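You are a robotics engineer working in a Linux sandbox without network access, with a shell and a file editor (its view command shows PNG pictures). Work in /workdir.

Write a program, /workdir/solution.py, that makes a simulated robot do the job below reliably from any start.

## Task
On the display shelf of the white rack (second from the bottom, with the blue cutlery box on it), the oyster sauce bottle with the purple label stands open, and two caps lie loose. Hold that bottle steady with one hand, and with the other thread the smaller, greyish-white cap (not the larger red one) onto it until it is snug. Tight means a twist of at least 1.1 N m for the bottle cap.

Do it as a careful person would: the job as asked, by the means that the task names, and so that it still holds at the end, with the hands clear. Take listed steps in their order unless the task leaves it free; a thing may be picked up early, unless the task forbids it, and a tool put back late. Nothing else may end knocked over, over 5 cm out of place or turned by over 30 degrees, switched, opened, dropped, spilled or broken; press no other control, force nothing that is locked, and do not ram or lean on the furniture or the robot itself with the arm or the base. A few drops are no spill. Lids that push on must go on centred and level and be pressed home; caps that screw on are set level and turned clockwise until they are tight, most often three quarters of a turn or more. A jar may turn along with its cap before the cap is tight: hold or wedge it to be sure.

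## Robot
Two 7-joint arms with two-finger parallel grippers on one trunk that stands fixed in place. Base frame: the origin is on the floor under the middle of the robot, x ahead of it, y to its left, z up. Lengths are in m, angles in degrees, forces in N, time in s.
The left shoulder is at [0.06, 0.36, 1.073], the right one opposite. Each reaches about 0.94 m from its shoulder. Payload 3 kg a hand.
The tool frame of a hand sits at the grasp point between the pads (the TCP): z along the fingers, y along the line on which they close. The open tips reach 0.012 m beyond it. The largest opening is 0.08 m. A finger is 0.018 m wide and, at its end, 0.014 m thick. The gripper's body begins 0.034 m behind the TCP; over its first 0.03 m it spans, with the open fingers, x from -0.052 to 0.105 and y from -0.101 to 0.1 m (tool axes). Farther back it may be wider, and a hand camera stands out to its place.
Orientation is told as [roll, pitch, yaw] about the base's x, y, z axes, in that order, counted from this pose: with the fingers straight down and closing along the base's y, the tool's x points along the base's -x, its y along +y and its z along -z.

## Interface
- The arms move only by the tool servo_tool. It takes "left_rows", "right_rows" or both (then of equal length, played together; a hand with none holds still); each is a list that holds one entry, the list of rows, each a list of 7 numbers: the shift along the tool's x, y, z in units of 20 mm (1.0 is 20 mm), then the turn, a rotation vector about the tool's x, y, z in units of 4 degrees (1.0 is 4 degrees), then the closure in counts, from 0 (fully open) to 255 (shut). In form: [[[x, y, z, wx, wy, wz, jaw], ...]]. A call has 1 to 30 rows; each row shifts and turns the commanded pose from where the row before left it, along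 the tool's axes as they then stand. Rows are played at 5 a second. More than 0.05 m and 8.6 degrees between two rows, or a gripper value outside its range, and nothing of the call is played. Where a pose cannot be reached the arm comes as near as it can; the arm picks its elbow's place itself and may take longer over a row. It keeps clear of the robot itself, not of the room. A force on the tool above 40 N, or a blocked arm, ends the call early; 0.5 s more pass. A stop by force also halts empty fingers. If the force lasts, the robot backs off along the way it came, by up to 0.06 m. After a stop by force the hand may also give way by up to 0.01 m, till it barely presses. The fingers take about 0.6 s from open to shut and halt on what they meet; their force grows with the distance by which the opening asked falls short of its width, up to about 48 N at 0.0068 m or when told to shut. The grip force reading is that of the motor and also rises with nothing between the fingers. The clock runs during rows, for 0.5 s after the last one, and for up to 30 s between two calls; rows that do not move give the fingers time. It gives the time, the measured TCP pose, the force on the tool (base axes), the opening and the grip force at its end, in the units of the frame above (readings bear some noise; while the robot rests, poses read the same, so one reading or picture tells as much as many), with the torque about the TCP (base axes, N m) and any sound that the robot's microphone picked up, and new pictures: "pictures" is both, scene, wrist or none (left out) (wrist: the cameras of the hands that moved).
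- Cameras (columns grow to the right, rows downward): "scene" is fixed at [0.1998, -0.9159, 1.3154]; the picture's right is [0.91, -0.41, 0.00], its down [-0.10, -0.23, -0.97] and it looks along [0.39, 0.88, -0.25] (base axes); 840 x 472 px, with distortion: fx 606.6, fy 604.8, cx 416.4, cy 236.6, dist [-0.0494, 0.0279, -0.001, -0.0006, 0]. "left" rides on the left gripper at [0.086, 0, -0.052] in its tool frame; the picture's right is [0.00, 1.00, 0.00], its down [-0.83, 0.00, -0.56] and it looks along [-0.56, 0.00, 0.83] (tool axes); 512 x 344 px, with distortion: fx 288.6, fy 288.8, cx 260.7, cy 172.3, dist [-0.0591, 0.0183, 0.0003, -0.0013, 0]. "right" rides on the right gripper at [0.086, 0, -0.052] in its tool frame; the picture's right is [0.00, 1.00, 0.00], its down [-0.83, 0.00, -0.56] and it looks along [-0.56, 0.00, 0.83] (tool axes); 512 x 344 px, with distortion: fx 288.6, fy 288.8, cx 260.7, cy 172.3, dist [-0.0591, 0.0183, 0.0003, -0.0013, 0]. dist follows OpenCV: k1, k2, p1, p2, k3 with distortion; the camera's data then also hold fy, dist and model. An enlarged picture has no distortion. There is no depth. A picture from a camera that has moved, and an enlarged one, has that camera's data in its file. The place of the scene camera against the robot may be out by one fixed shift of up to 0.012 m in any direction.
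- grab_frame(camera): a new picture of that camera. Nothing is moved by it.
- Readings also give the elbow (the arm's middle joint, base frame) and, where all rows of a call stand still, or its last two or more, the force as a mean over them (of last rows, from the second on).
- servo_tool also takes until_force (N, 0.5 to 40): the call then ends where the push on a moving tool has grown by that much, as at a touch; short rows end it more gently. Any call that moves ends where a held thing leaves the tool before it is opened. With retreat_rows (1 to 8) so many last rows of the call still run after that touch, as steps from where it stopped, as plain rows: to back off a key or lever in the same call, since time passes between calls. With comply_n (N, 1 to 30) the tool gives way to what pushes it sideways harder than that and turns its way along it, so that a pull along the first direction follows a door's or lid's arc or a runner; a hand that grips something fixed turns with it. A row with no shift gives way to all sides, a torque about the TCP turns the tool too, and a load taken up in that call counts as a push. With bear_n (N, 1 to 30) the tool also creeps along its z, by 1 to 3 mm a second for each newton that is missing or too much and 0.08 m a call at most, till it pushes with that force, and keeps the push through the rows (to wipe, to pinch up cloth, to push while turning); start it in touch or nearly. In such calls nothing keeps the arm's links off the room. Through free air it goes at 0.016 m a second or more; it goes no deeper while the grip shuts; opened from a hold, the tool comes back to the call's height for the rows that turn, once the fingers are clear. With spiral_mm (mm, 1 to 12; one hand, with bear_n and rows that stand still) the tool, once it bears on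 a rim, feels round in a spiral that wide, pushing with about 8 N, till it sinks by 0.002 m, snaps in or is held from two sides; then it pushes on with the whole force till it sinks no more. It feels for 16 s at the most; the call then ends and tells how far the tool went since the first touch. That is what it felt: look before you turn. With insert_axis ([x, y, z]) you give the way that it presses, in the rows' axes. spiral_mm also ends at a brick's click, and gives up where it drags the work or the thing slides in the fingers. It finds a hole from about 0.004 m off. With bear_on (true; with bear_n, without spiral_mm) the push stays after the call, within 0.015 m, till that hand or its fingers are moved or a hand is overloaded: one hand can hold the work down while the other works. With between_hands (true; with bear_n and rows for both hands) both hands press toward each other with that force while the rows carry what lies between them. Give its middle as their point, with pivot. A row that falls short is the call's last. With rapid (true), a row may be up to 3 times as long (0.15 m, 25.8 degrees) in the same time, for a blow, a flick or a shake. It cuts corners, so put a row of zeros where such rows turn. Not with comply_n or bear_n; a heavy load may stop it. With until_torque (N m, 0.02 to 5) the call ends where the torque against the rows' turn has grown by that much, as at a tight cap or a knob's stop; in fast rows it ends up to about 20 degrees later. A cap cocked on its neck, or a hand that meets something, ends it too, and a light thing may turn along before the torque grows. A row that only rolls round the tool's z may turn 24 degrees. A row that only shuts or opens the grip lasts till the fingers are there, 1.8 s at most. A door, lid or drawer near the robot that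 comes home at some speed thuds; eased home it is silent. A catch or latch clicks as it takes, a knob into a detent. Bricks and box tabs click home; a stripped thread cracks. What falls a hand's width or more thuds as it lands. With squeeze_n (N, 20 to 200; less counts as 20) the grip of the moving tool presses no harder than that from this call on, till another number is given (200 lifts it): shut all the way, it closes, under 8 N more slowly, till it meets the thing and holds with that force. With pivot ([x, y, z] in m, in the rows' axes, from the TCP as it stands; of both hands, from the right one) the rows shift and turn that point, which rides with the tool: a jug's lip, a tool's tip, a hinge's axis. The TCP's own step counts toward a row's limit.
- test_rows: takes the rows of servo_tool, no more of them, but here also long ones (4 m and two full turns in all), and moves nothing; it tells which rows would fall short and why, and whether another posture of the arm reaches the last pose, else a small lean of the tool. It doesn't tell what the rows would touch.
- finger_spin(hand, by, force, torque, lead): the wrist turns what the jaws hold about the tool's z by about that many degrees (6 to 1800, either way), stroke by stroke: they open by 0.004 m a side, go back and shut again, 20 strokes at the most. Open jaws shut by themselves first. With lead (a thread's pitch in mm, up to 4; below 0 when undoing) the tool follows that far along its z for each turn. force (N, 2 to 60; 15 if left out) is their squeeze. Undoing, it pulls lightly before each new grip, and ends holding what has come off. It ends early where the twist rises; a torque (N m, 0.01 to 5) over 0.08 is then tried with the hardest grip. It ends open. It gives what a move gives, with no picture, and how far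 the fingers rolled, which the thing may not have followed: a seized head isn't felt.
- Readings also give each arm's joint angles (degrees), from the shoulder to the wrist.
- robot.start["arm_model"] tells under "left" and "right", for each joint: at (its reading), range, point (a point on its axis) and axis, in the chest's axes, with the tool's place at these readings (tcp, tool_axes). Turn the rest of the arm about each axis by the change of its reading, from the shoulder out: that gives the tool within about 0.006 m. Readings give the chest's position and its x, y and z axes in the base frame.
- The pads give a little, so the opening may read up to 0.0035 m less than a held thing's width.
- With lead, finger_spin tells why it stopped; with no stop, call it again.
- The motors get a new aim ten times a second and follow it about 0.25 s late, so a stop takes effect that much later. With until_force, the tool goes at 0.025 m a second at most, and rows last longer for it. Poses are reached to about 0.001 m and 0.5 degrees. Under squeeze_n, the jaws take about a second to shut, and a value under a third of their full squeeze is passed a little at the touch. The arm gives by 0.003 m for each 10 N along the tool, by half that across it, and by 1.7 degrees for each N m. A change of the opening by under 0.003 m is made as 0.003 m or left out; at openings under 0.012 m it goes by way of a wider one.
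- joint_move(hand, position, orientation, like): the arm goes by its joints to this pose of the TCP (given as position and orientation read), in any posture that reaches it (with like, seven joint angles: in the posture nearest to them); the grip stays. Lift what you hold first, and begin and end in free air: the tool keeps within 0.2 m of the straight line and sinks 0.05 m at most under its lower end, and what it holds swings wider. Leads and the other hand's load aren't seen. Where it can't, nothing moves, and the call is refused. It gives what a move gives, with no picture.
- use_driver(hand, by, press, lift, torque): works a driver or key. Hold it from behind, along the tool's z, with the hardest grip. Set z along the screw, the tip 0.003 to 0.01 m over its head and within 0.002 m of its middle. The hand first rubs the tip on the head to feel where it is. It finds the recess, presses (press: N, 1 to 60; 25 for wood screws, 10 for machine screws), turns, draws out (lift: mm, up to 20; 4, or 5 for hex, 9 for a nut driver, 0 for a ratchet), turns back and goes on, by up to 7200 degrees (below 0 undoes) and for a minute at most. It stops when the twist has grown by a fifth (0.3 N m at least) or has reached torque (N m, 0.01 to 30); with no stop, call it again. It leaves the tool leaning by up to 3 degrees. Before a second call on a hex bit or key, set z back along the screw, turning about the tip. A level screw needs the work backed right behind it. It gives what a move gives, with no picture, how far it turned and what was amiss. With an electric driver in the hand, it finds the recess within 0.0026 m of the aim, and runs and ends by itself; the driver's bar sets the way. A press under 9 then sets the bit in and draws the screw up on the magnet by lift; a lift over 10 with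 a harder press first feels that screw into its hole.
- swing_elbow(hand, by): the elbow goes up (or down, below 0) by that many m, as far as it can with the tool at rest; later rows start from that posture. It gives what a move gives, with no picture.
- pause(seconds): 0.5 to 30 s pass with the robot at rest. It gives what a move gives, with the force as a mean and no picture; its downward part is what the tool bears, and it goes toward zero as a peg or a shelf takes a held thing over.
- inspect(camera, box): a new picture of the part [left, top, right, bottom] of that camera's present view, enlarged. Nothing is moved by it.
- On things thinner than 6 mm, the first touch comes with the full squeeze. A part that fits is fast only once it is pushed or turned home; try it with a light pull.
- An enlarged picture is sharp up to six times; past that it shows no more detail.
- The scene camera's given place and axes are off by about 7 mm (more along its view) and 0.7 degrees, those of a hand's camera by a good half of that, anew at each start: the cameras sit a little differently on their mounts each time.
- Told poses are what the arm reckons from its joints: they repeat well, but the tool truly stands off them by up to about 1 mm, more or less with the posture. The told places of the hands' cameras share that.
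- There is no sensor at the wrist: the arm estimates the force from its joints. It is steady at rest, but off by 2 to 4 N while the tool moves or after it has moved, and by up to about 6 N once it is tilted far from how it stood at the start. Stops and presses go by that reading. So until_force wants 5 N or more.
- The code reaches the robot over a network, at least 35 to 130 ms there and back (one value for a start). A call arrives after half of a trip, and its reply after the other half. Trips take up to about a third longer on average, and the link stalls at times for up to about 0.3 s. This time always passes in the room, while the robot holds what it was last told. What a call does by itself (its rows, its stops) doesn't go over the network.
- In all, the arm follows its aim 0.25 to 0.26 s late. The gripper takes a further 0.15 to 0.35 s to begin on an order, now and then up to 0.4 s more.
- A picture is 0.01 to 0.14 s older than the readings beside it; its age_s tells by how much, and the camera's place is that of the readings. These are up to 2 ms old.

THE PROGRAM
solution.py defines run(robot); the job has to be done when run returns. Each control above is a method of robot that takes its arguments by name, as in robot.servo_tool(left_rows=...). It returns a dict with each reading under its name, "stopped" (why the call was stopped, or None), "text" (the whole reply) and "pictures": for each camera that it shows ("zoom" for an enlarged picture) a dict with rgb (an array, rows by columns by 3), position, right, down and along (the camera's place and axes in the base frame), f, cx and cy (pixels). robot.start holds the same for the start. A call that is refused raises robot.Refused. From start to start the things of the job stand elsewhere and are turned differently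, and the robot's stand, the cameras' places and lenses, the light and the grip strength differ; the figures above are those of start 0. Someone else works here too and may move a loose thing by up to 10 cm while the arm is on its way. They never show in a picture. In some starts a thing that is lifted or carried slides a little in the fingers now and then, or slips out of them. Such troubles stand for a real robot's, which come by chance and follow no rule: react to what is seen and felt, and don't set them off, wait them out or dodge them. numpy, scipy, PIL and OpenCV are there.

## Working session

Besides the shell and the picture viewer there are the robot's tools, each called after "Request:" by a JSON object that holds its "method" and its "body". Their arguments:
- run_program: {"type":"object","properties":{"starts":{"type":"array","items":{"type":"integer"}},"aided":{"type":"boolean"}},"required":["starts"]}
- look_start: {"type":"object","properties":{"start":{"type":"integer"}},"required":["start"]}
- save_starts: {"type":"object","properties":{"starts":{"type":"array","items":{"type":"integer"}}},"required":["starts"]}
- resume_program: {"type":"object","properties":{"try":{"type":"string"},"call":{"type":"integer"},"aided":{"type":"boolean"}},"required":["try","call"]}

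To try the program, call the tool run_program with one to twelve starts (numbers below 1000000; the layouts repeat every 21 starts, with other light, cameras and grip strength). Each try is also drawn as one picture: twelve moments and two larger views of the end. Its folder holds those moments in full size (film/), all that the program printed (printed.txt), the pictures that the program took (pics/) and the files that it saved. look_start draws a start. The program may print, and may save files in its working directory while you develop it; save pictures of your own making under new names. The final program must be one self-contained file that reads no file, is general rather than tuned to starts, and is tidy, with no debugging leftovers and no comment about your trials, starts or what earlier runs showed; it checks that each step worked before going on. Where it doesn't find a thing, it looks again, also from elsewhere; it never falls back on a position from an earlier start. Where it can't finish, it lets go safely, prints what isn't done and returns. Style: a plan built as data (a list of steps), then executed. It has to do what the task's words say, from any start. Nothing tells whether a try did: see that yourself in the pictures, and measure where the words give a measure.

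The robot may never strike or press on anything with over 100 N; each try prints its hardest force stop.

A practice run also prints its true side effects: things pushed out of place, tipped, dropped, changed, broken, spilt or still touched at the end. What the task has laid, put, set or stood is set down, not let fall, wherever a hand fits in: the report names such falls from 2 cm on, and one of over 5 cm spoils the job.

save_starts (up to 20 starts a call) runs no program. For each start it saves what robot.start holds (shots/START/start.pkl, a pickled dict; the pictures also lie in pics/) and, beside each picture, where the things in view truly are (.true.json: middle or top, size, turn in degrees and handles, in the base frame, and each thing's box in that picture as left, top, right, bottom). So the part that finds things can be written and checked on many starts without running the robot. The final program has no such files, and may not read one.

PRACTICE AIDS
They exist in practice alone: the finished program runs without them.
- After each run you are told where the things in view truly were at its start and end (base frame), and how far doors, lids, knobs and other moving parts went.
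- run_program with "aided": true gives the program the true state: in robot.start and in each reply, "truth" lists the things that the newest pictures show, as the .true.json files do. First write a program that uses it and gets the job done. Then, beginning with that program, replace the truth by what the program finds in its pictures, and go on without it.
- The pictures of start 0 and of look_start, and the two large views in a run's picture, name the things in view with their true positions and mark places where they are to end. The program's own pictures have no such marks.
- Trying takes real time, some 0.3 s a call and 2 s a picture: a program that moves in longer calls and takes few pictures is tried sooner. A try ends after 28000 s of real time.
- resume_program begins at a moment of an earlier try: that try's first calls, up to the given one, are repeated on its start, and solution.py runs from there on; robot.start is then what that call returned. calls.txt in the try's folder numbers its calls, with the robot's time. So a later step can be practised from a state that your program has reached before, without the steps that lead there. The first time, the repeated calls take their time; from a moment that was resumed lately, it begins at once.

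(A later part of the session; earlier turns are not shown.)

```bash
cd /workdir; ls; ls src dev; wc -l src/*; cat src/a_geom.py
```

```text
dev
pics
runs
shots
solution.py
src
start0
dev:
exp1.py
exp2.py
exp3.py
exp4.py
exp_common.py
kin.py
known.py
layouts.json
load.py
m.png
m.py
mk.sh
mont.py
mont2.py
ns.py
ns2.py
ortho.png
ortho.py
ortho_p.py
ov.py
racks.py
scene_0.png
scene_12.png
scene_16.png
scene_20.png
scene_4.png
scene_8.png
sph.py
tdeep.py
tplan.py
tsee.py
wrist_0.png
wrist_14.png
wrist_7.png

src:
a_geom.py
b_plan.py
c_see.py
d_move.py
  217 src/a_geom.py
  379 src/b_plan.py
  149 src/c_see.py
   68 src/d_move.py
  813 total
"""Screws the small grey cap onto the open oyster sauce bottle on the display shelf.

The shelf above leaves no room for an upright hand over the bottle. So one hand (the
worker) brings the bottle out by its neck and gives it to the other (the holder), which
holds it steady while the worker fetches the cap and screws it on. Then the worker takes
the bottle back and stands it where it stood.
"""
from types import SimpleNamespace

import cv2
import numpy as np
from scipy import ndimage, optimize
from scipy.spatial.transform import Rotation

# ---------------------------------------------------------------- sizes (m)
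SHELF_Z = 0.800          # top of the display shelf
BEAM_FOOT_Z = 0.750      # lower edge of its front beam
CEILING_Z = 1.186        # lower edge of the next shelf
BAY_WIDTH = 1.12         # between the front posts
BAY_DEPTH = 0.49
BOTTLE_HEIGHT = 0.181
NECK_GRIP = 0.170        # heights on the bottle at which the hands take it
BODY_GRIP = 0.060
CAP_RADIUS, CAP_HEIGHT = 0.019, 0.014
PAD_AHEAD = 0.003        # the middle of the pads lies this far beyond the TCP
FULL_GAP = 0.08

X, Y, UP = np.eye(3)
OTHER = {"left": "right", "right": "left"}


class Trouble(Exception):
    """A step did not work and cannot be made good."""


# ---------------------------------------------------------------- poses
def turn(axis, degrees):
    """Rotation matrices about x, y or z (axis 0, 1 or 2) for an array of angles."""
    angle = np.radians(degrees)
    i, j = (axis + 1) % 3, (axis + 2) % 3
    out = np.zeros(np.shape(angle) + (3, 3))
    out[..., axis, axis] = 1
    out[..., i, i] = out[..., j, j] = np.cos(angle)
    out[..., j, i] = np.sin(angle)
    out[..., i, j] = -out[..., j, i]
    return out


def apply(rot, vec):
    return (rot @ np.asarray(vec, float)[..., None])[..., 0]


def transposed(rot):
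    return np.swapaxes(rot, -1, -2)


def unit(vec):
    return vec / np.linalg.norm(vec, axis=-1, keepdims=True)


def wrap(degrees):
    return (degrees + 180) % 360 - 180


def rotvec(rot):
    return Rotation.from_matrix(rot.reshape(-1, 3, 3)).as_rotvec().reshape(rot.shape[:-1])


def from_rotvec(vec):
    return Rotation.from_rotvec(vec.reshape(-1, 3)).as_matrix().reshape(vec.shape + (3,))


def heading_of(yaw):
    return turn(2, yaw)[..., 0]


def bearing(vec):
    return np.degrees(np.arctan2(vec[..., 1], vec[..., 0]))


def aimed(yaw, dip):
    """Tool axes with the fingers pointing along yaw and dip degrees down, camera on top."""
    return turn(2, yaw) @ turn(1, dip) @ np.array([[0.0, 0, 1], [0, -1, 0], [1, 0, 0]])


FINGERS_DOWN = np.diag([-1.0, 1, -1])


def axes_of(orientation):
    roll, pitch, yaw = orientation
    return turn(2, yaw) @ turn(1, pitch) @ turn(0, roll) @ FINGERS_DOWN


def orientation_of(axes):
    rot = axes @ FINGERS_DOWN
    yaw = bearing(rot[:, 0]) if np.hypot(rot[0, 0], rot[1, 0]) > 1e-6 else 0.0
    rest = turn(2, -yaw) @ rot
    roll, pitch = np.degrees([np.arctan2(-rest[1, 2], rest[1, 1]), np.arctan2(-rest[2, 0], rest[0, 0])])
    return [float(roll), float(pitch), float(yaw)]


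def sweep(poses, step=0.02, swing=5.0):
    """Poses (place, axes) in small steps along straight legs; the first pose is left out."""
    out = []
    for (p0, r0), (p1, r1) in zip(poses, poses[1:]):
        spin = rotvec(transposed(r0) @ r1)
        size = max(np.linalg.norm(p1 - p0, axis=-1).max() / step,
                   np.degrees(np.linalg.norm(spin, axis=-1).max()) / swing)
        count = max(1, int(np.ceil(size)))
        out += [(p0 + (p1 - p0) * t, r0 @ from_rotvec(spin * t)) for t in np.arange(1, count + 1) / count]
    return out


# ---------------------------------------------------------------- the arms
UPPER_ARM = np.array([0.0825, 0, 0.316])
FOREARM = np.array([-0.0825, 0, 0.384])
WRIST_OFFSET, HAND_LENGTH = 0.088, 0.207
STRAIGHT_ELBOW = np.degrees(np.arctan(0.0825 / 0.316) + np.arctan(0.0825 / 0.384))

# Balls that cover an arm, as link, x, y, z, radius.
BALLS = np.array(
    [(1, 0, 0, 0, .07), (1, 0, .07, 0, .062), (1, 0, 0, .08, .062), (1, 0, 0, .16, .06),
     (2, -.0825, 0, -.09, .06), (2, -.04, .03, -.04, .06), (2, 0, .06, 0, .06),
     (3, 0, 0, 0, .058), (3, 0, -.06, 0, .06), (3, -.065, -.025, .04, .06), (3, -.0825, 0, .1, .06),
     (4, 0, 0, -.22, .06), (4, 0, .04, -.17, .05), (4, 0, .075, -.12, .038), (4, 0, .085, -.07, .042),
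     (4, 0, .08, 0, .054), (4, 0, .03, 0, .054),
     (5, 0, 0, 0, .056), (5, -.045, 0, -.01, .05), (5, -.088, 0, -.04, .052), (5, -.088, 0, .02, .048),
     (6, 0, 0, -.135, .048), (6, 0, -.066, -.125, .028), (6, 0, .065, -.115, .022),
     (6, .098, 0, -.069, .026), (6, .06, 0, -.09, .014), (6, -.036, 0, -.056, .021)]
    + [(6, 0, y, z, .026) for y in np.linspace(-.079, .079, 6) for z in (-.058, -.08)]
    + [(6, 0, y, -.018, .012) for y in (-.052, .052)])
BALL_LINK, BALL_RADIUS = BALLS[:, 0].astype(int), BALLS[:, 4]
BALL_SLACK = np.where(BALL_LINK == 6, 0.008, 0.0)   # the hand's way is known better than the arm's


class Arm:
    """Kinematics of one arm. Postures are arrays of seven joint readings in degrees."""

    def __init__(self, hand, start):
        model = start["arm_model"][hand]
        self.hand = hand
        self.mirror = 1 if hand == "right" else -1
        self.shoulder = np.array(start["chest position"]) + model["point"][0]
        self.low, self.high = np.array(model["range"]).T

    def links(self, q):
        """Origins and axes of the seven links; the last is the tool."""
        q = np.asarray(q, float)
        rots = []
        for k in range(7):
            joint = turn(1, q[..., k]) if k % 2 else turn(2, self.mirror * q[..., k])
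            rots.append(rots[-1] @ joint if rots else joint)
        elbow = self.shoulder + rots[2] @ UPPER_ARM
        wrist = elbow + rots[3] @ FOREARM
        tcp = wrist - WRIST_OFFSET * rots[5][..., 0] + HAND_LENGTH * rots[6][..., 2]
        shoulder = np.broadcast_to(self.shoulder, elbow.shape)
        return np.stack([shoulder, shoulder, elbow, elbow, wrist, wrist, tcp], -2), np.stack(rots, -3)

    def tool(self, q):
        origins, rots = self.links(q)
        return origins[..., 6, :], rots[..., 6, :, :]

    def balls(self, q):
        origins, rots = self.links(q)
        return origins[..., BALL_LINK, :] + apply(rots[..., BALL_LINK, :, :], BALLS[:, 1:4])

    def postures(self, places, axes, spacing=10.0):
        """All postures for these tool poses, and for each the number of its pose."""
        last = np.arange(self.low[6] + 4, self.high[6], spacing)
        which = np.repeat(np.arange(len(places)), len(last))
        q7 = np.tile(last, len(places))
        r6 = axes[which] @ turn(2, -self.mirror * q7)
        wrist = places[which] - HAND_LENGTH * r6[..., 2] + WRIST_OFFSET * r6[..., 0]
        back = apply(transposed(r6), self.shoulder - wrist)
        a, b = np.linalg.norm(UPPER_ARM), np.linalg.norm(FOREARM)
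        found = []
        with np.errstate(invalid="ignore"):
            q4 = STRAIGHT_ELBOW + np.degrees(np.arccos(((back ** 2).sum(-1) - a * a - b * b) / (2 * a * b)))
            seen = -(turn(1, -q4) @ UPPER_ARM + FOREARM)
            spread = np.arccos(seen[:, 2] / np.hypot(back[:, 0], back[:, 2]))
            for wrist_side in (1, -1):
                q6 = wrap(np.degrees(np.arctan2(-back[:, 0], back[:, 2]) + wrist_side * spread) - 90) + 90
                q5 = wrap(np.where(seen[:, 0] < 0, 180, 0) - bearing(apply(turn(1, q6), back)))
                r3 = r6 @ turn(1, -q6) @ turn(2, -q5) @ turn(1, -q4)
                for side in (1, -1):
                    q1 = bearing(side * r3[:, :, 2])
                    q2 = side * np.degrees(np.arccos(r3[:, 2, 2]))
                    q3 = bearing(side * r3[:, 2, :] * [-1, 1, 1])
                    m = self.mirror
                    found.append(np.stack([m * q1, q2, m * q3, q4, m * q5, q6, q7], -1))
        q, which = np.concatenate(found), np.tile(which, 4)
        good = ((q > self.low) & (q < self.high)).all(-1)
        return q[good], which[good]

    def follow(self, q, poses):
        """The postures that the servo goes through along these poses, and its worst miss."""
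        q = np.array(q, float)
        trail, miss = [q], 0.0
        sign = np.where(np.arange(7) % 2, 1, self.mirror)[:, None]
        for place, axes in poses:
            for _ in range(3):
                origins, rots = self.links(q)
                tcp = origins[..., 6, :]
                error = np.concatenate([place - tcp, rotvec(axes @ transposed(rots[..., 6, :, :]))], -1)
                pins = np.stack([rots[..., k, :, 1 if k % 2 else 2] for k in range(7)], -2) * sign
                pivots = origins[..., [0, 0, 0, 3, 4, 4, 6], :]
                rates = np.concatenate([np.cross(pins, tcp[..., None, :] - pivots), pins], -1)
                push = np.linalg.solve(transposed(rates) @ rates + 1e-5 * np.eye(6), error[..., None])
                q = q + np.clip(np.degrees(rates @ push)[..., 0], -30, 30)
            miss = np.maximum(miss, np.linalg.norm(error, axis=-1))
            trail.append(q)
        return np.stack(trail, -2), miss

    def ease(self, q):
        """How far postures are from joint stops and full stretch: 1 is ample, 0 is at the limit."""
        stops = np.minimum(q - self.low, self.high - q).min(-1)
        return np.minimum(stops / 14, (q[..., 3] - STRAIGHT_ELBOW) / 22)
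```

```bash
cd /workdir; cat src/b_plan.py
```

```text
# ---------------------------------------------------------------- the room
BOTTLE_BALLS = np.array([(.027, .03), (.06, .029), (.09, .028), (.12, .024), (.145, .021), (.168, .02)])
AMPLE = 0.04             # clearance that counts as ample
LEAST = 0.2              # lowest score of a way that may be taken


def corner_distance(a, b):
    """Signed distance from the region where both a and b are below zero."""
    return np.hypot(np.maximum(a, 0), np.maximum(b, 0)) + np.minimum(np.maximum(a, b), 0)


def bottle_balls(foot):
    return np.asarray(foot)[..., None, :] + BOTTLE_BALLS[:, :1] * UP, BOTTLE_BALLS[:, 1]


def bottle_points(foot):
    """Points round the bottle's foot and shoulder."""
    ring = 0.027 * heading_of(np.arange(0, 360, 45.0))
    return np.asarray(foot)[..., None, :] + np.concatenate([ring, ring + 0.08 * UP])


def joined(*groups):
    return np.concatenate([g[0] for g in groups]), np.concatenate([g[1] for g in groups])


def apart(centres, radii, group):
    """Clearance between balls (any leading axes) and one group of balls."""
    others, sizes = group
    square = (centres ** 2).sum(-1)[..., None] + (others ** 2).sum(-1) - 2 * centres @ others.T
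    return ((np.sqrt(np.maximum(square, 0)) - sizes).min(-1) - radii).min(-1)


class Rack:
    """The rack's frame: u runs into the shelf, v to the left from the inside of the left post."""

    CELL = 0.01
    GRID_LOW = np.array([-0.1, -BAY_WIDTH, SHELF_Z])
    GRID_SHAPE = (60, 112, 39)

    def __init__(self, yaw, front, left):
        self.yaw = yaw
        self.axes = turn(2, yaw)
        self.origin = self.axes @ [front, left, 0]
        self.clutter = np.ones(self.GRID_SHAPE)

    def local(self, points):
        return (points - self.origin) @ self.axes

    def world(self, points):
        return np.asarray(points, float) @ self.axes.T + self.origin

    def cells(self):
        return self.GRID_LOW + (np.stack(np.indices(self.GRID_SHAPE), -1) + 0.5) * self.CELL

    def fill(self, taken):
        self.clutter = (ndimage.distance_transform_edt(~taken) - 0.5) * self.CELL

    def sample(self, field, points):
        index = (self.local(points) - self.GRID_LOW) / self.CELL - 0.5
        return ndimage.map_coordinates(field, np.moveaxis(index, -1, 0)[:field.ndim], order=1, mode="nearest")

    def from_clutter(self, points):
        return self.sample(self.clutter, points)

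    def way_out(self, lift):
        """For each place on the shelf, how far a bottle lifted by so much has to go to leave it."""
        room = self.clutter[:, :, int(lift / self.CELL)]
        cost = self.CELL * np.where(room > 0.04, 1, np.where(room > 0.03, 2, 12))
        goal = self.cells()[:, :, 0, 0] < OVER_EDGE - 0.03
        left = np.where(goal, 0, 9.0)
        for _ in range(sum(left.shape)):
            straight = ndimage.minimum_filter(left, footprint=[[0, 1, 0], [1, 0, 1], [0, 1, 0]]) + cost
            left = np.minimum.reduce([left, straight, ndimage.minimum_filter(left, 3) + 1.41 * cost])
        return left

    def from_frame(self, points):
        """Distance from the rack, taken as a wall with one open bay, and from the robot's stand."""
        u, v, z = np.moveaxis(self.local(points), -1, 0)
        inside = np.minimum.reduce([z - SHELF_Z, CEILING_Z - z, -v, v + BAY_WIDTH])
        x, y = points[..., 0], points[..., 1]
        return np.minimum.reduce([corner_distance(-u, inside), BAY_DEPTH - u,
                                  corner_distance(x - 0.21, z - 0.74), corner_distance(x + 0.04, np.abs(y) - 0.13)])

    def clearance(self, centres, radii):
        return (np.minimum(self.from_frame(centres), self.from_clutter(centres)) - radii).min(-1)


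# ---------------------------------------------------------------- choosing the ways
STAND_OFF = 0.10         # a hand starts its straight run at the bottle from this far
ROLLS = [0]
OVER_EDGE = -0.04
LIFT, HIGH_LIFT = 0.012, 0.085   # the bottle is carried just over the shelf, or over low things on it
HOVER = 0.05             # height of the cap over the mouth before it is set on
CAP_GRIP_Z = SHELF_Z + 0.0145


def neck_pose(foot, yaw, dip, roll):
    axes = aimed(yaw, dip) @ turn(2, roll)
    return foot + NECK_GRIP * UP - PAD_AHEAD * axes[..., 2], axes


def backed(pose, by):
    """The pose drawn back level, against the way that its fingers point."""
    place, axes = pose
    return place - by * unit(axes[..., 2] * [1, 1, 0]), axes


def raised(pose, by):
    return pose[0] + np.asarray(by)[..., None] * UP, pose[1]


def best_few(scores, count, kinds=None):
    """The numbers of the best usable entries, at most two of each kind."""
    chosen, used = [], {}
    for i in np.argsort(-scores):
        if scores[i] < LEAST or len(chosen) == count:
            break
        kind = i if kinds is None else kinds[i]
        if used.get(kind, 0) < 2:
            used[kind] = used.get(kind, 0) + 1
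            chosen.append(i)
    return np.array(chosen, int)


def grid(*values):
    return [g.ravel() for g in np.meshgrid(*values, indexing="ij")]


class Planner:
    """Finds postures and ways that keep clear of the rack, the things on it and the other arm."""

    def __init__(self, arms, rack):
        self.arms, self.rack = arms, rack

    def body(self, hand, q):
        return self.arms[hand].balls(q), BALL_RADIUS

    def score(self, hand, q, avoid=None):
        """Scores of postures: 1 and more is ample room all round, 0 is touching or at a stop."""
        arm = self.arms[hand]
        centres = arm.balls(q)
        room = self.rack.clearance(centres[..., 4:, :], BALL_RADIUS[4:] - BALL_SLACK[4:])
        if avoid is not None:
            room = np.minimum(room, apart(centres, BALL_RADIUS, avoid))
        trunk = arm.shoulder + np.array([0, -0.12, -0.24])[:, None] * UP, np.array([0.11, 0.07, 0.09])
        room = np.minimum(room, apart(centres[..., 15:, :], BALL_RADIUS[15:], trunk))
        return np.minimum(room / AMPLE, arm.ease(q))

    def run(self, hand, q, poses, avoid=None):
        """Follows poses from postures q; gives the postures on the way and the way's score."""
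        trail, miss = self.arms[hand].follow(q, sweep(poses))
        scores = np.minimum(self.score(hand, trail, avoid), 1.5)
        haste = np.abs(np.diff(trail, axis=-2)).max((-1, -2))
        worst = np.minimum(scores.min(-1), (24 - haste) / 12)
        return trail, np.where(miss < 0.002, np.minimum(worst, 1) + 0.1 * scores.mean(-1), -1.0)

    def options(self, hand, pose, count, avoid=None, spacing=10.0):
        """The best postures for a row of poses, and the number of the pose of each."""
        q, which = self.arms[hand].postures(*pose, spacing)
        front = np.abs(q[:, 0]) < 115
        q, which = q[front], which[front]
        if len(q):
            keep = best_few(np.minimum(self.score(hand, q, avoid), 1.2) - 0.0005 * np.abs(q[:, 2]), count, which)
            q, which = q[keep], which[keep]
        return q, which

    def extend(self, hand, ways, feet, yaws, count, to_go=0.0):
        """Adds one leg to each way of carrying the bottle and keeps the best."""
        dips, rolls = np.array([(w.dip, w.roll) for w in ways]).T
        starts = np.array([w.poses[-1][0] for w in ways]), np.array([w.poses[-1][1] for w in ways])
        ends = neck_pose(feet, yaws, dips, rolls)
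        trail, scores = self.run(hand, [w.trail[-1] for w in ways], [starts, ends])
        passed = np.array([w.foot for w in ways])[:, None]
        passed = passed + (feet[:, None] - passed) * np.linspace(0, 1, 16)[1:, None]
        near = np.linalg.norm((passed - ways[0].home)[..., :2], axis=-1)
        room = self.rack.from_clutter(bottle_points(passed)).min(-1) + np.maximum(0, 0.04 - near)
        scores = np.minimum(scores, room.min(-1) / 0.025)
        scores = np.minimum([w.score for w in ways], scores - 2.5 * np.maximum(feet[:, 2] - SHELF_Z - LIFT, 0)
                            * (self.rack.local(feet)[:, 0] > -0.1))
        rank = 2 + np.minimum(scores, 0.9) + 0.15 * np.minimum(self.score(hand, trail[:, -1]), 1.5) - 1.5 * to_go
        keep = best_few(np.where(scores > LEAST, rank, 0), count, [w.kind for w in ways])
        return [SimpleNamespace(**{**vars(ways[i]), "score": scores[i], "foot": feet[i], "yaw": yaws[i],
                                   "poses": ways[i].poses + [(ends[0][i], ends[1][i])],
                                   "trail": np.concatenate([ways[i].trail, trail[i, 1:]])}) for i in keep]

    def exits(self, hand, foot):
        """Ways to take the standing bottle by its neck and bring it upright over the shelf's edge."""
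        arm, rack, rng = self.arms[hand], self.rack, np.random.default_rng(0)
        yaw, dip, roll = grid(bearing(foot - arm.shoulder) + np.arange(-36, 61, 6) * arm.mirror, [0, 10, 20, 30, 40], ROLLS)
        pose = neck_pose(foot, yaw, dip, roll)
        q, which = self.options(hand, pose, 260, spacing=6.0)
        ways = [SimpleNamespace(score=1.2, home=foot, foot=foot, yaw=yaw[n], dip=dip[n], roll=roll[n], kind=i,
                                poses=[(pose[0][n], pose[1][n])], trail=q[i][None]) for i, n in enumerate(which)]
        if not ways:
            return []
        ways = ways * 2
        lifts = np.repeat([LIFT, HIGH_LIFT], len(ways) // 2)
        yaws = np.array([w.yaw for w in ways])
        ways = self.extend(hand, ways, foot + lifts[:, None] * UP, yaws, len(ways))
        if ways:
            yaws = np.array([w.yaw for w in ways])
            ways = self.extend(hand, ways, np.array([w.foot for w in ways]) - 0.045 * heading_of(yaws), yaws, 200)
        fields = {lift: rack.way_out(lift) for lift in (LIFT, HIGH_LIFT)}
        out = []
        for _ in range(7):
            out += [w for w in ways if rack.local(w.foot)[0] < OVER_EDGE]
            ways = [w for w in ways if rack.local(w.foot)[0] >= OVER_EDGE]
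            if not ways:
                break
            ways = ways * (600 // len(ways))
            now = np.array([w.foot for w in ways])
            tries = now[:, None] + heading_of(rng.uniform(0, 360, (len(now), 6))) * rng.uniform(0.05, 0.17, (len(now), 6, 1))
            high = now[:, 2:] > SHELF_Z + 2 * LIFT
            left = np.where(high, rack.sample(fields[HIGH_LIFT], tries), rack.sample(fields[LIFT], tries))
            feet = tries[np.arange(len(now)), left.argmin(-1)]
            swing = np.linalg.norm(feet - now, axis=-1) * rng.uniform(-40, 300, len(now))
            ways = self.extend(hand, ways, feet, np.array([w.yaw for w in ways]) + arm.mirror * swing, 80,
                               left.min(-1))
        return sorted(out, key=lambda w: -min(w.score, 0.9) + 0.03 * len(w.poses))[:80]

    def carries(self, hand, exits, bench):
        """These ways, carried on till the bottle's foot is at the point bench; best first."""
        arm = self.arms[hand]
        n, swing = grid(np.arange(len(exits)), [10, 30, 50, 70])
        yaws = bearing(bench - arm.shoulder) + arm.mirror * swing
        ways = self.extend(hand, [exits[i] for i in n], np.tile(bench, (len(n), 1)), yaws, 24)
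        if not ways:
            return []
        end = np.array([w.poses[-1][0] for w in ways]), np.array([w.poses[-1][1] for w in ways])
        trail, scores = self.run(hand, [w.trail[-1] for w in ways], [end, backed(end, STAND_OFF)])
        for way, away, score in zip(ways, trail, scores):
            way.away, way.score = away, min(way.score, score)
        return sorted(ways, key=lambda w: -w.score)[:10]

    def holds(self, hand, bench):
        """Ways for a level hand to take the bottle's body at the bench, best first."""
        arm = self.arms[hand]
        yaw, roll = grid(bearing(bench - arm.shoulder) + arm.mirror * np.arange(10, 91, 10), [180])
        axes = aimed(yaw, 0 * yaw) @ turn(2, roll)
        place = bench + BODY_GRIP * UP - PAD_AHEAD * axes[..., 2]
        q, which = self.options(hand, (place, axes), 18)
        if not len(q):
            return []
        pose = place[which], axes[which]
        trail, scores = self.run(hand, q, [pose, backed(pose, STAND_OFF)])
        return [SimpleNamespace(score=scores[i], pose=(pose[0][i], pose[1][i]), q=q[i], away=trail[i], yaw=yaw[which[i]])
                for i in best_few(scores, 6, which)]

    def screwing(self, hand, bench, avoid):
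        """The best posture for an upright hand over the mouth, with room to turn all round."""
        yaw = np.arange(0, 360, 30.0)
        place = np.tile(bench + (BOTTLE_HEIGHT + HOVER) * UP, (len(yaw), 1))
        axes = aimed(yaw, 90 + 0 * yaw)
        q, which = self.options(hand, (place, axes), 24, avoid)
        if not len(q):
            return None
        trail, scores = self.run(hand, q, [(place[which], axes[which]), (place[which] - HOVER * UP, axes[which])], avoid)
        spun = np.repeat(trail[:, -1:], 12, 1)
        spun[..., 6] = np.linspace(-180, 90, 12)
        scores = np.minimum(scores, self.score(hand, spun, avoid).min(-1))
        scores = np.minimum(scores, 1) - 0.002 * np.abs(q[:, 2]) - 0.001 * np.abs(q[:, 6] + 45)
        i = scores.argmax()
        return SimpleNamespace(score=scores[i], q=q[i], pose=(place[which[i]], axes[which[i]])) if scores[i] > LEAST else None

    def cap_ways(self, hand, cap, dips, avoid=None):
        """Ways from outside the rack down to the cap, best first."""
        arm = self.arms[hand]
        toward = bearing(cap - arm.shoulder)
        yaw, dip = grid(toward + (np.arange(0, 360, 20) if min(dips) == 90 else np.arange(-40, 41, 10)), dips)
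        axes = aimed(yaw, dip)
        place = cap * [1, 1, 0] + CAP_GRIP_Z * UP - PAD_AHEAD * axes[..., 2] * [1, 1, 0]
        q, which = self.options(hand, (place, axes), 40, avoid)
        if not len(q):
            return []
        n, out_yaw = grid(np.arange(len(q)), np.array([0, 0.5, 1]) * wrap(toward - self.rack.yaw) + self.rack.yaw)
        grip = place[which[n]], axes[which[n]]
        over = raised(grip, 0.035)
        way = heading_of(out_yaw)
        outside = over[0] - way * ((self.rack.local(cap)[0] + 0.13) / (way @ self.rack.axes[:, 0]))[:, None], over[1]
        poses = [grip, over, outside, raised(outside, 0.08)]
        trail, scores = self.run(hand, q[n], poses, avoid)
        scores = scores - 0.004 * (90 - dip[which[n]])
        return [SimpleNamespace(score=scores[i], poses=[(p[i], r[i]) for p, r in poses], trail=trail[i], dip=dip[which[n[i]]])
                for i in best_few(scores, 4, n)]

    def any_cap_ways(self, hand, cap, avoid=None):
        upright = self.cap_ways(hand, cap, [90], avoid)
        return upright if upright and upright[0].score > 0.45 else self.cap_ways(hand, cap, [80, 70, 62], avoid) or upright

    def benches(self, holder):
        """Places in the air before the rack where the bottle's foot might be held."""
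        x, y, z = grid(np.arange(0.30, 0.61, 0.05), np.arange(-0.3, 0.31, 0.1), [0.84, 0.92])
        points = np.stack([x, y, z], -1)
        u = self.rack.local(points)[:, 0]
        reach = [np.linalg.norm((points - self.arms[h].shoulder)[:, :2], axis=-1) for h in (holder, OTHER[holder])]
        cost = np.abs(u + 0.2) + np.abs(reach[0] - 0.55) + np.abs(reach[1] - 0.6) + 0.3 * (z - SHELF_Z)
        return [points[i] for i in np.argsort(cost) if u[i] < -0.125]

    def teamwork(self, foot, cap):
        """Chooses the worker, the bench and the ways there."""
        best = None
        workers = []
        for hand in self.arms:
            caps = self.any_cap_ways(hand, cap)
            exits = self.exits(hand, foot) if caps else []
            if exits:
                ease = min(max(w.score for w in exits), caps[0].score, 1.0)
                workers.append((ease + 0.2 * (caps[0].dip == 90), hand, exits, ease))
        for _, hand, exits, ease in sorted(workers, key=lambda w: -w[0]):
            for bench in self.benches(OTHER[hand])[:14]:
                if best and best.score > min(0.75, 0.85 * ease):
                    break
                team = self.team_at(hand, exits, cap, bench, best.score if best else LEAST)
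                best = team or best
        return best

    def team_at(self, worker, exits, cap, bench, to_beat):
        holder = OTHER[worker]
        holds = [h for h in self.holds(holder, bench) if h.score > to_beat]
        carries = [c for c in self.carries(worker, exits, bench) if c.score > to_beat] if holds else []
        pairs = []
        for hold in holds:
            waiting, holding = self.body(holder, hold.away[-1]), self.body(holder, hold.q)
            for carry in carries:
                room = min(apart(*self.body(worker, carry.trail), waiting).min(),
                           apart(*self.body(worker, carry.away), holding).min())
                pairs.append((min(hold.score, carry.score, room / AMPLE), hold, carry))
        tried, best = [], None
        for score, hold, carry in sorted(pairs, key=lambda p: -p[0]):
            if score <= to_beat or len(tried) == 2 or any(hold is h for h in tried):
                continue
            tried.append(hold)
            holding = self.body(holder, hold.q)
            screw = self.screwing(worker, bench, holding)
            caps = self.any_cap_ways(worker, cap, joined(holding, bottle_balls(bench))) if screw else []
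            if caps and min(screw.score + 0.1, caps[0].score) > to_beat:
                to_beat = min(score, screw.score + 0.1, caps[0].score)
                best = SimpleNamespace(score=to_beat, worker=worker, holder=holder, bench=bench,
                                       hold=hold, carry=carry, screw=screw, cap=caps[0])
        return best

    def route(self, hand, start, goal, avoid):
        """Postures from start to goal with straight, clear legs in joint space between them."""
        arm = self.arms[hand]
        need = 0.9 * min(0.9, self.score(hand, np.array([start, goal]), avoid).min())

        def clear(a, b):
            share = np.linspace(0, 1, int(np.abs(b - a).max() / 4) + 2)[:, None]
            return self.score(hand, a + (b - a) * share, avoid).min() >= min(need, need / 0.81)

        if clear(start, goal):
            return [start, goal]
        rng = np.random.default_rng(0)
        trees = [[(start, None)], [(goal, None)]]
        for attempt in range(3000):
            mine, theirs = trees[attempt % 2], trees[1 - attempt % 2]
            aim = start + (goal - start) * rng.random(7) + rng.normal(0, 15 + attempt / 30, 7)
            aim = np.clip(aim, arm.low + 15, arm.high - 15)
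            near = min(mine, key=lambda node: np.abs(node[0] - aim).sum())
            new = near[0] + (aim - near[0]) * min(1, 40 / np.abs(aim - near[0]).max())
            if not clear(near[0], new):
                continue
            mine.append((new, near))
            meet = min(theirs, key=lambda node: np.abs(node[0] - new).sum())
            if clear(new, meet[0]):
                halves = []
                for node in ((mine[-1], meet) if attempt % 2 == 0 else (meet, mine[-1])):
                    halves.append([])
                    while node:
                        halves[-1].append(node[0])
                        node = node[1]
                path, short = halves[0][::-1] + halves[1], [start]
                while len(path) > 1:
                    path = path[next(k for k in range(len(path) - 1, 0, -1) if k == 1 or clear(path[0], path[k])):]
                    short.append(path[0])
                return short
        return None
```

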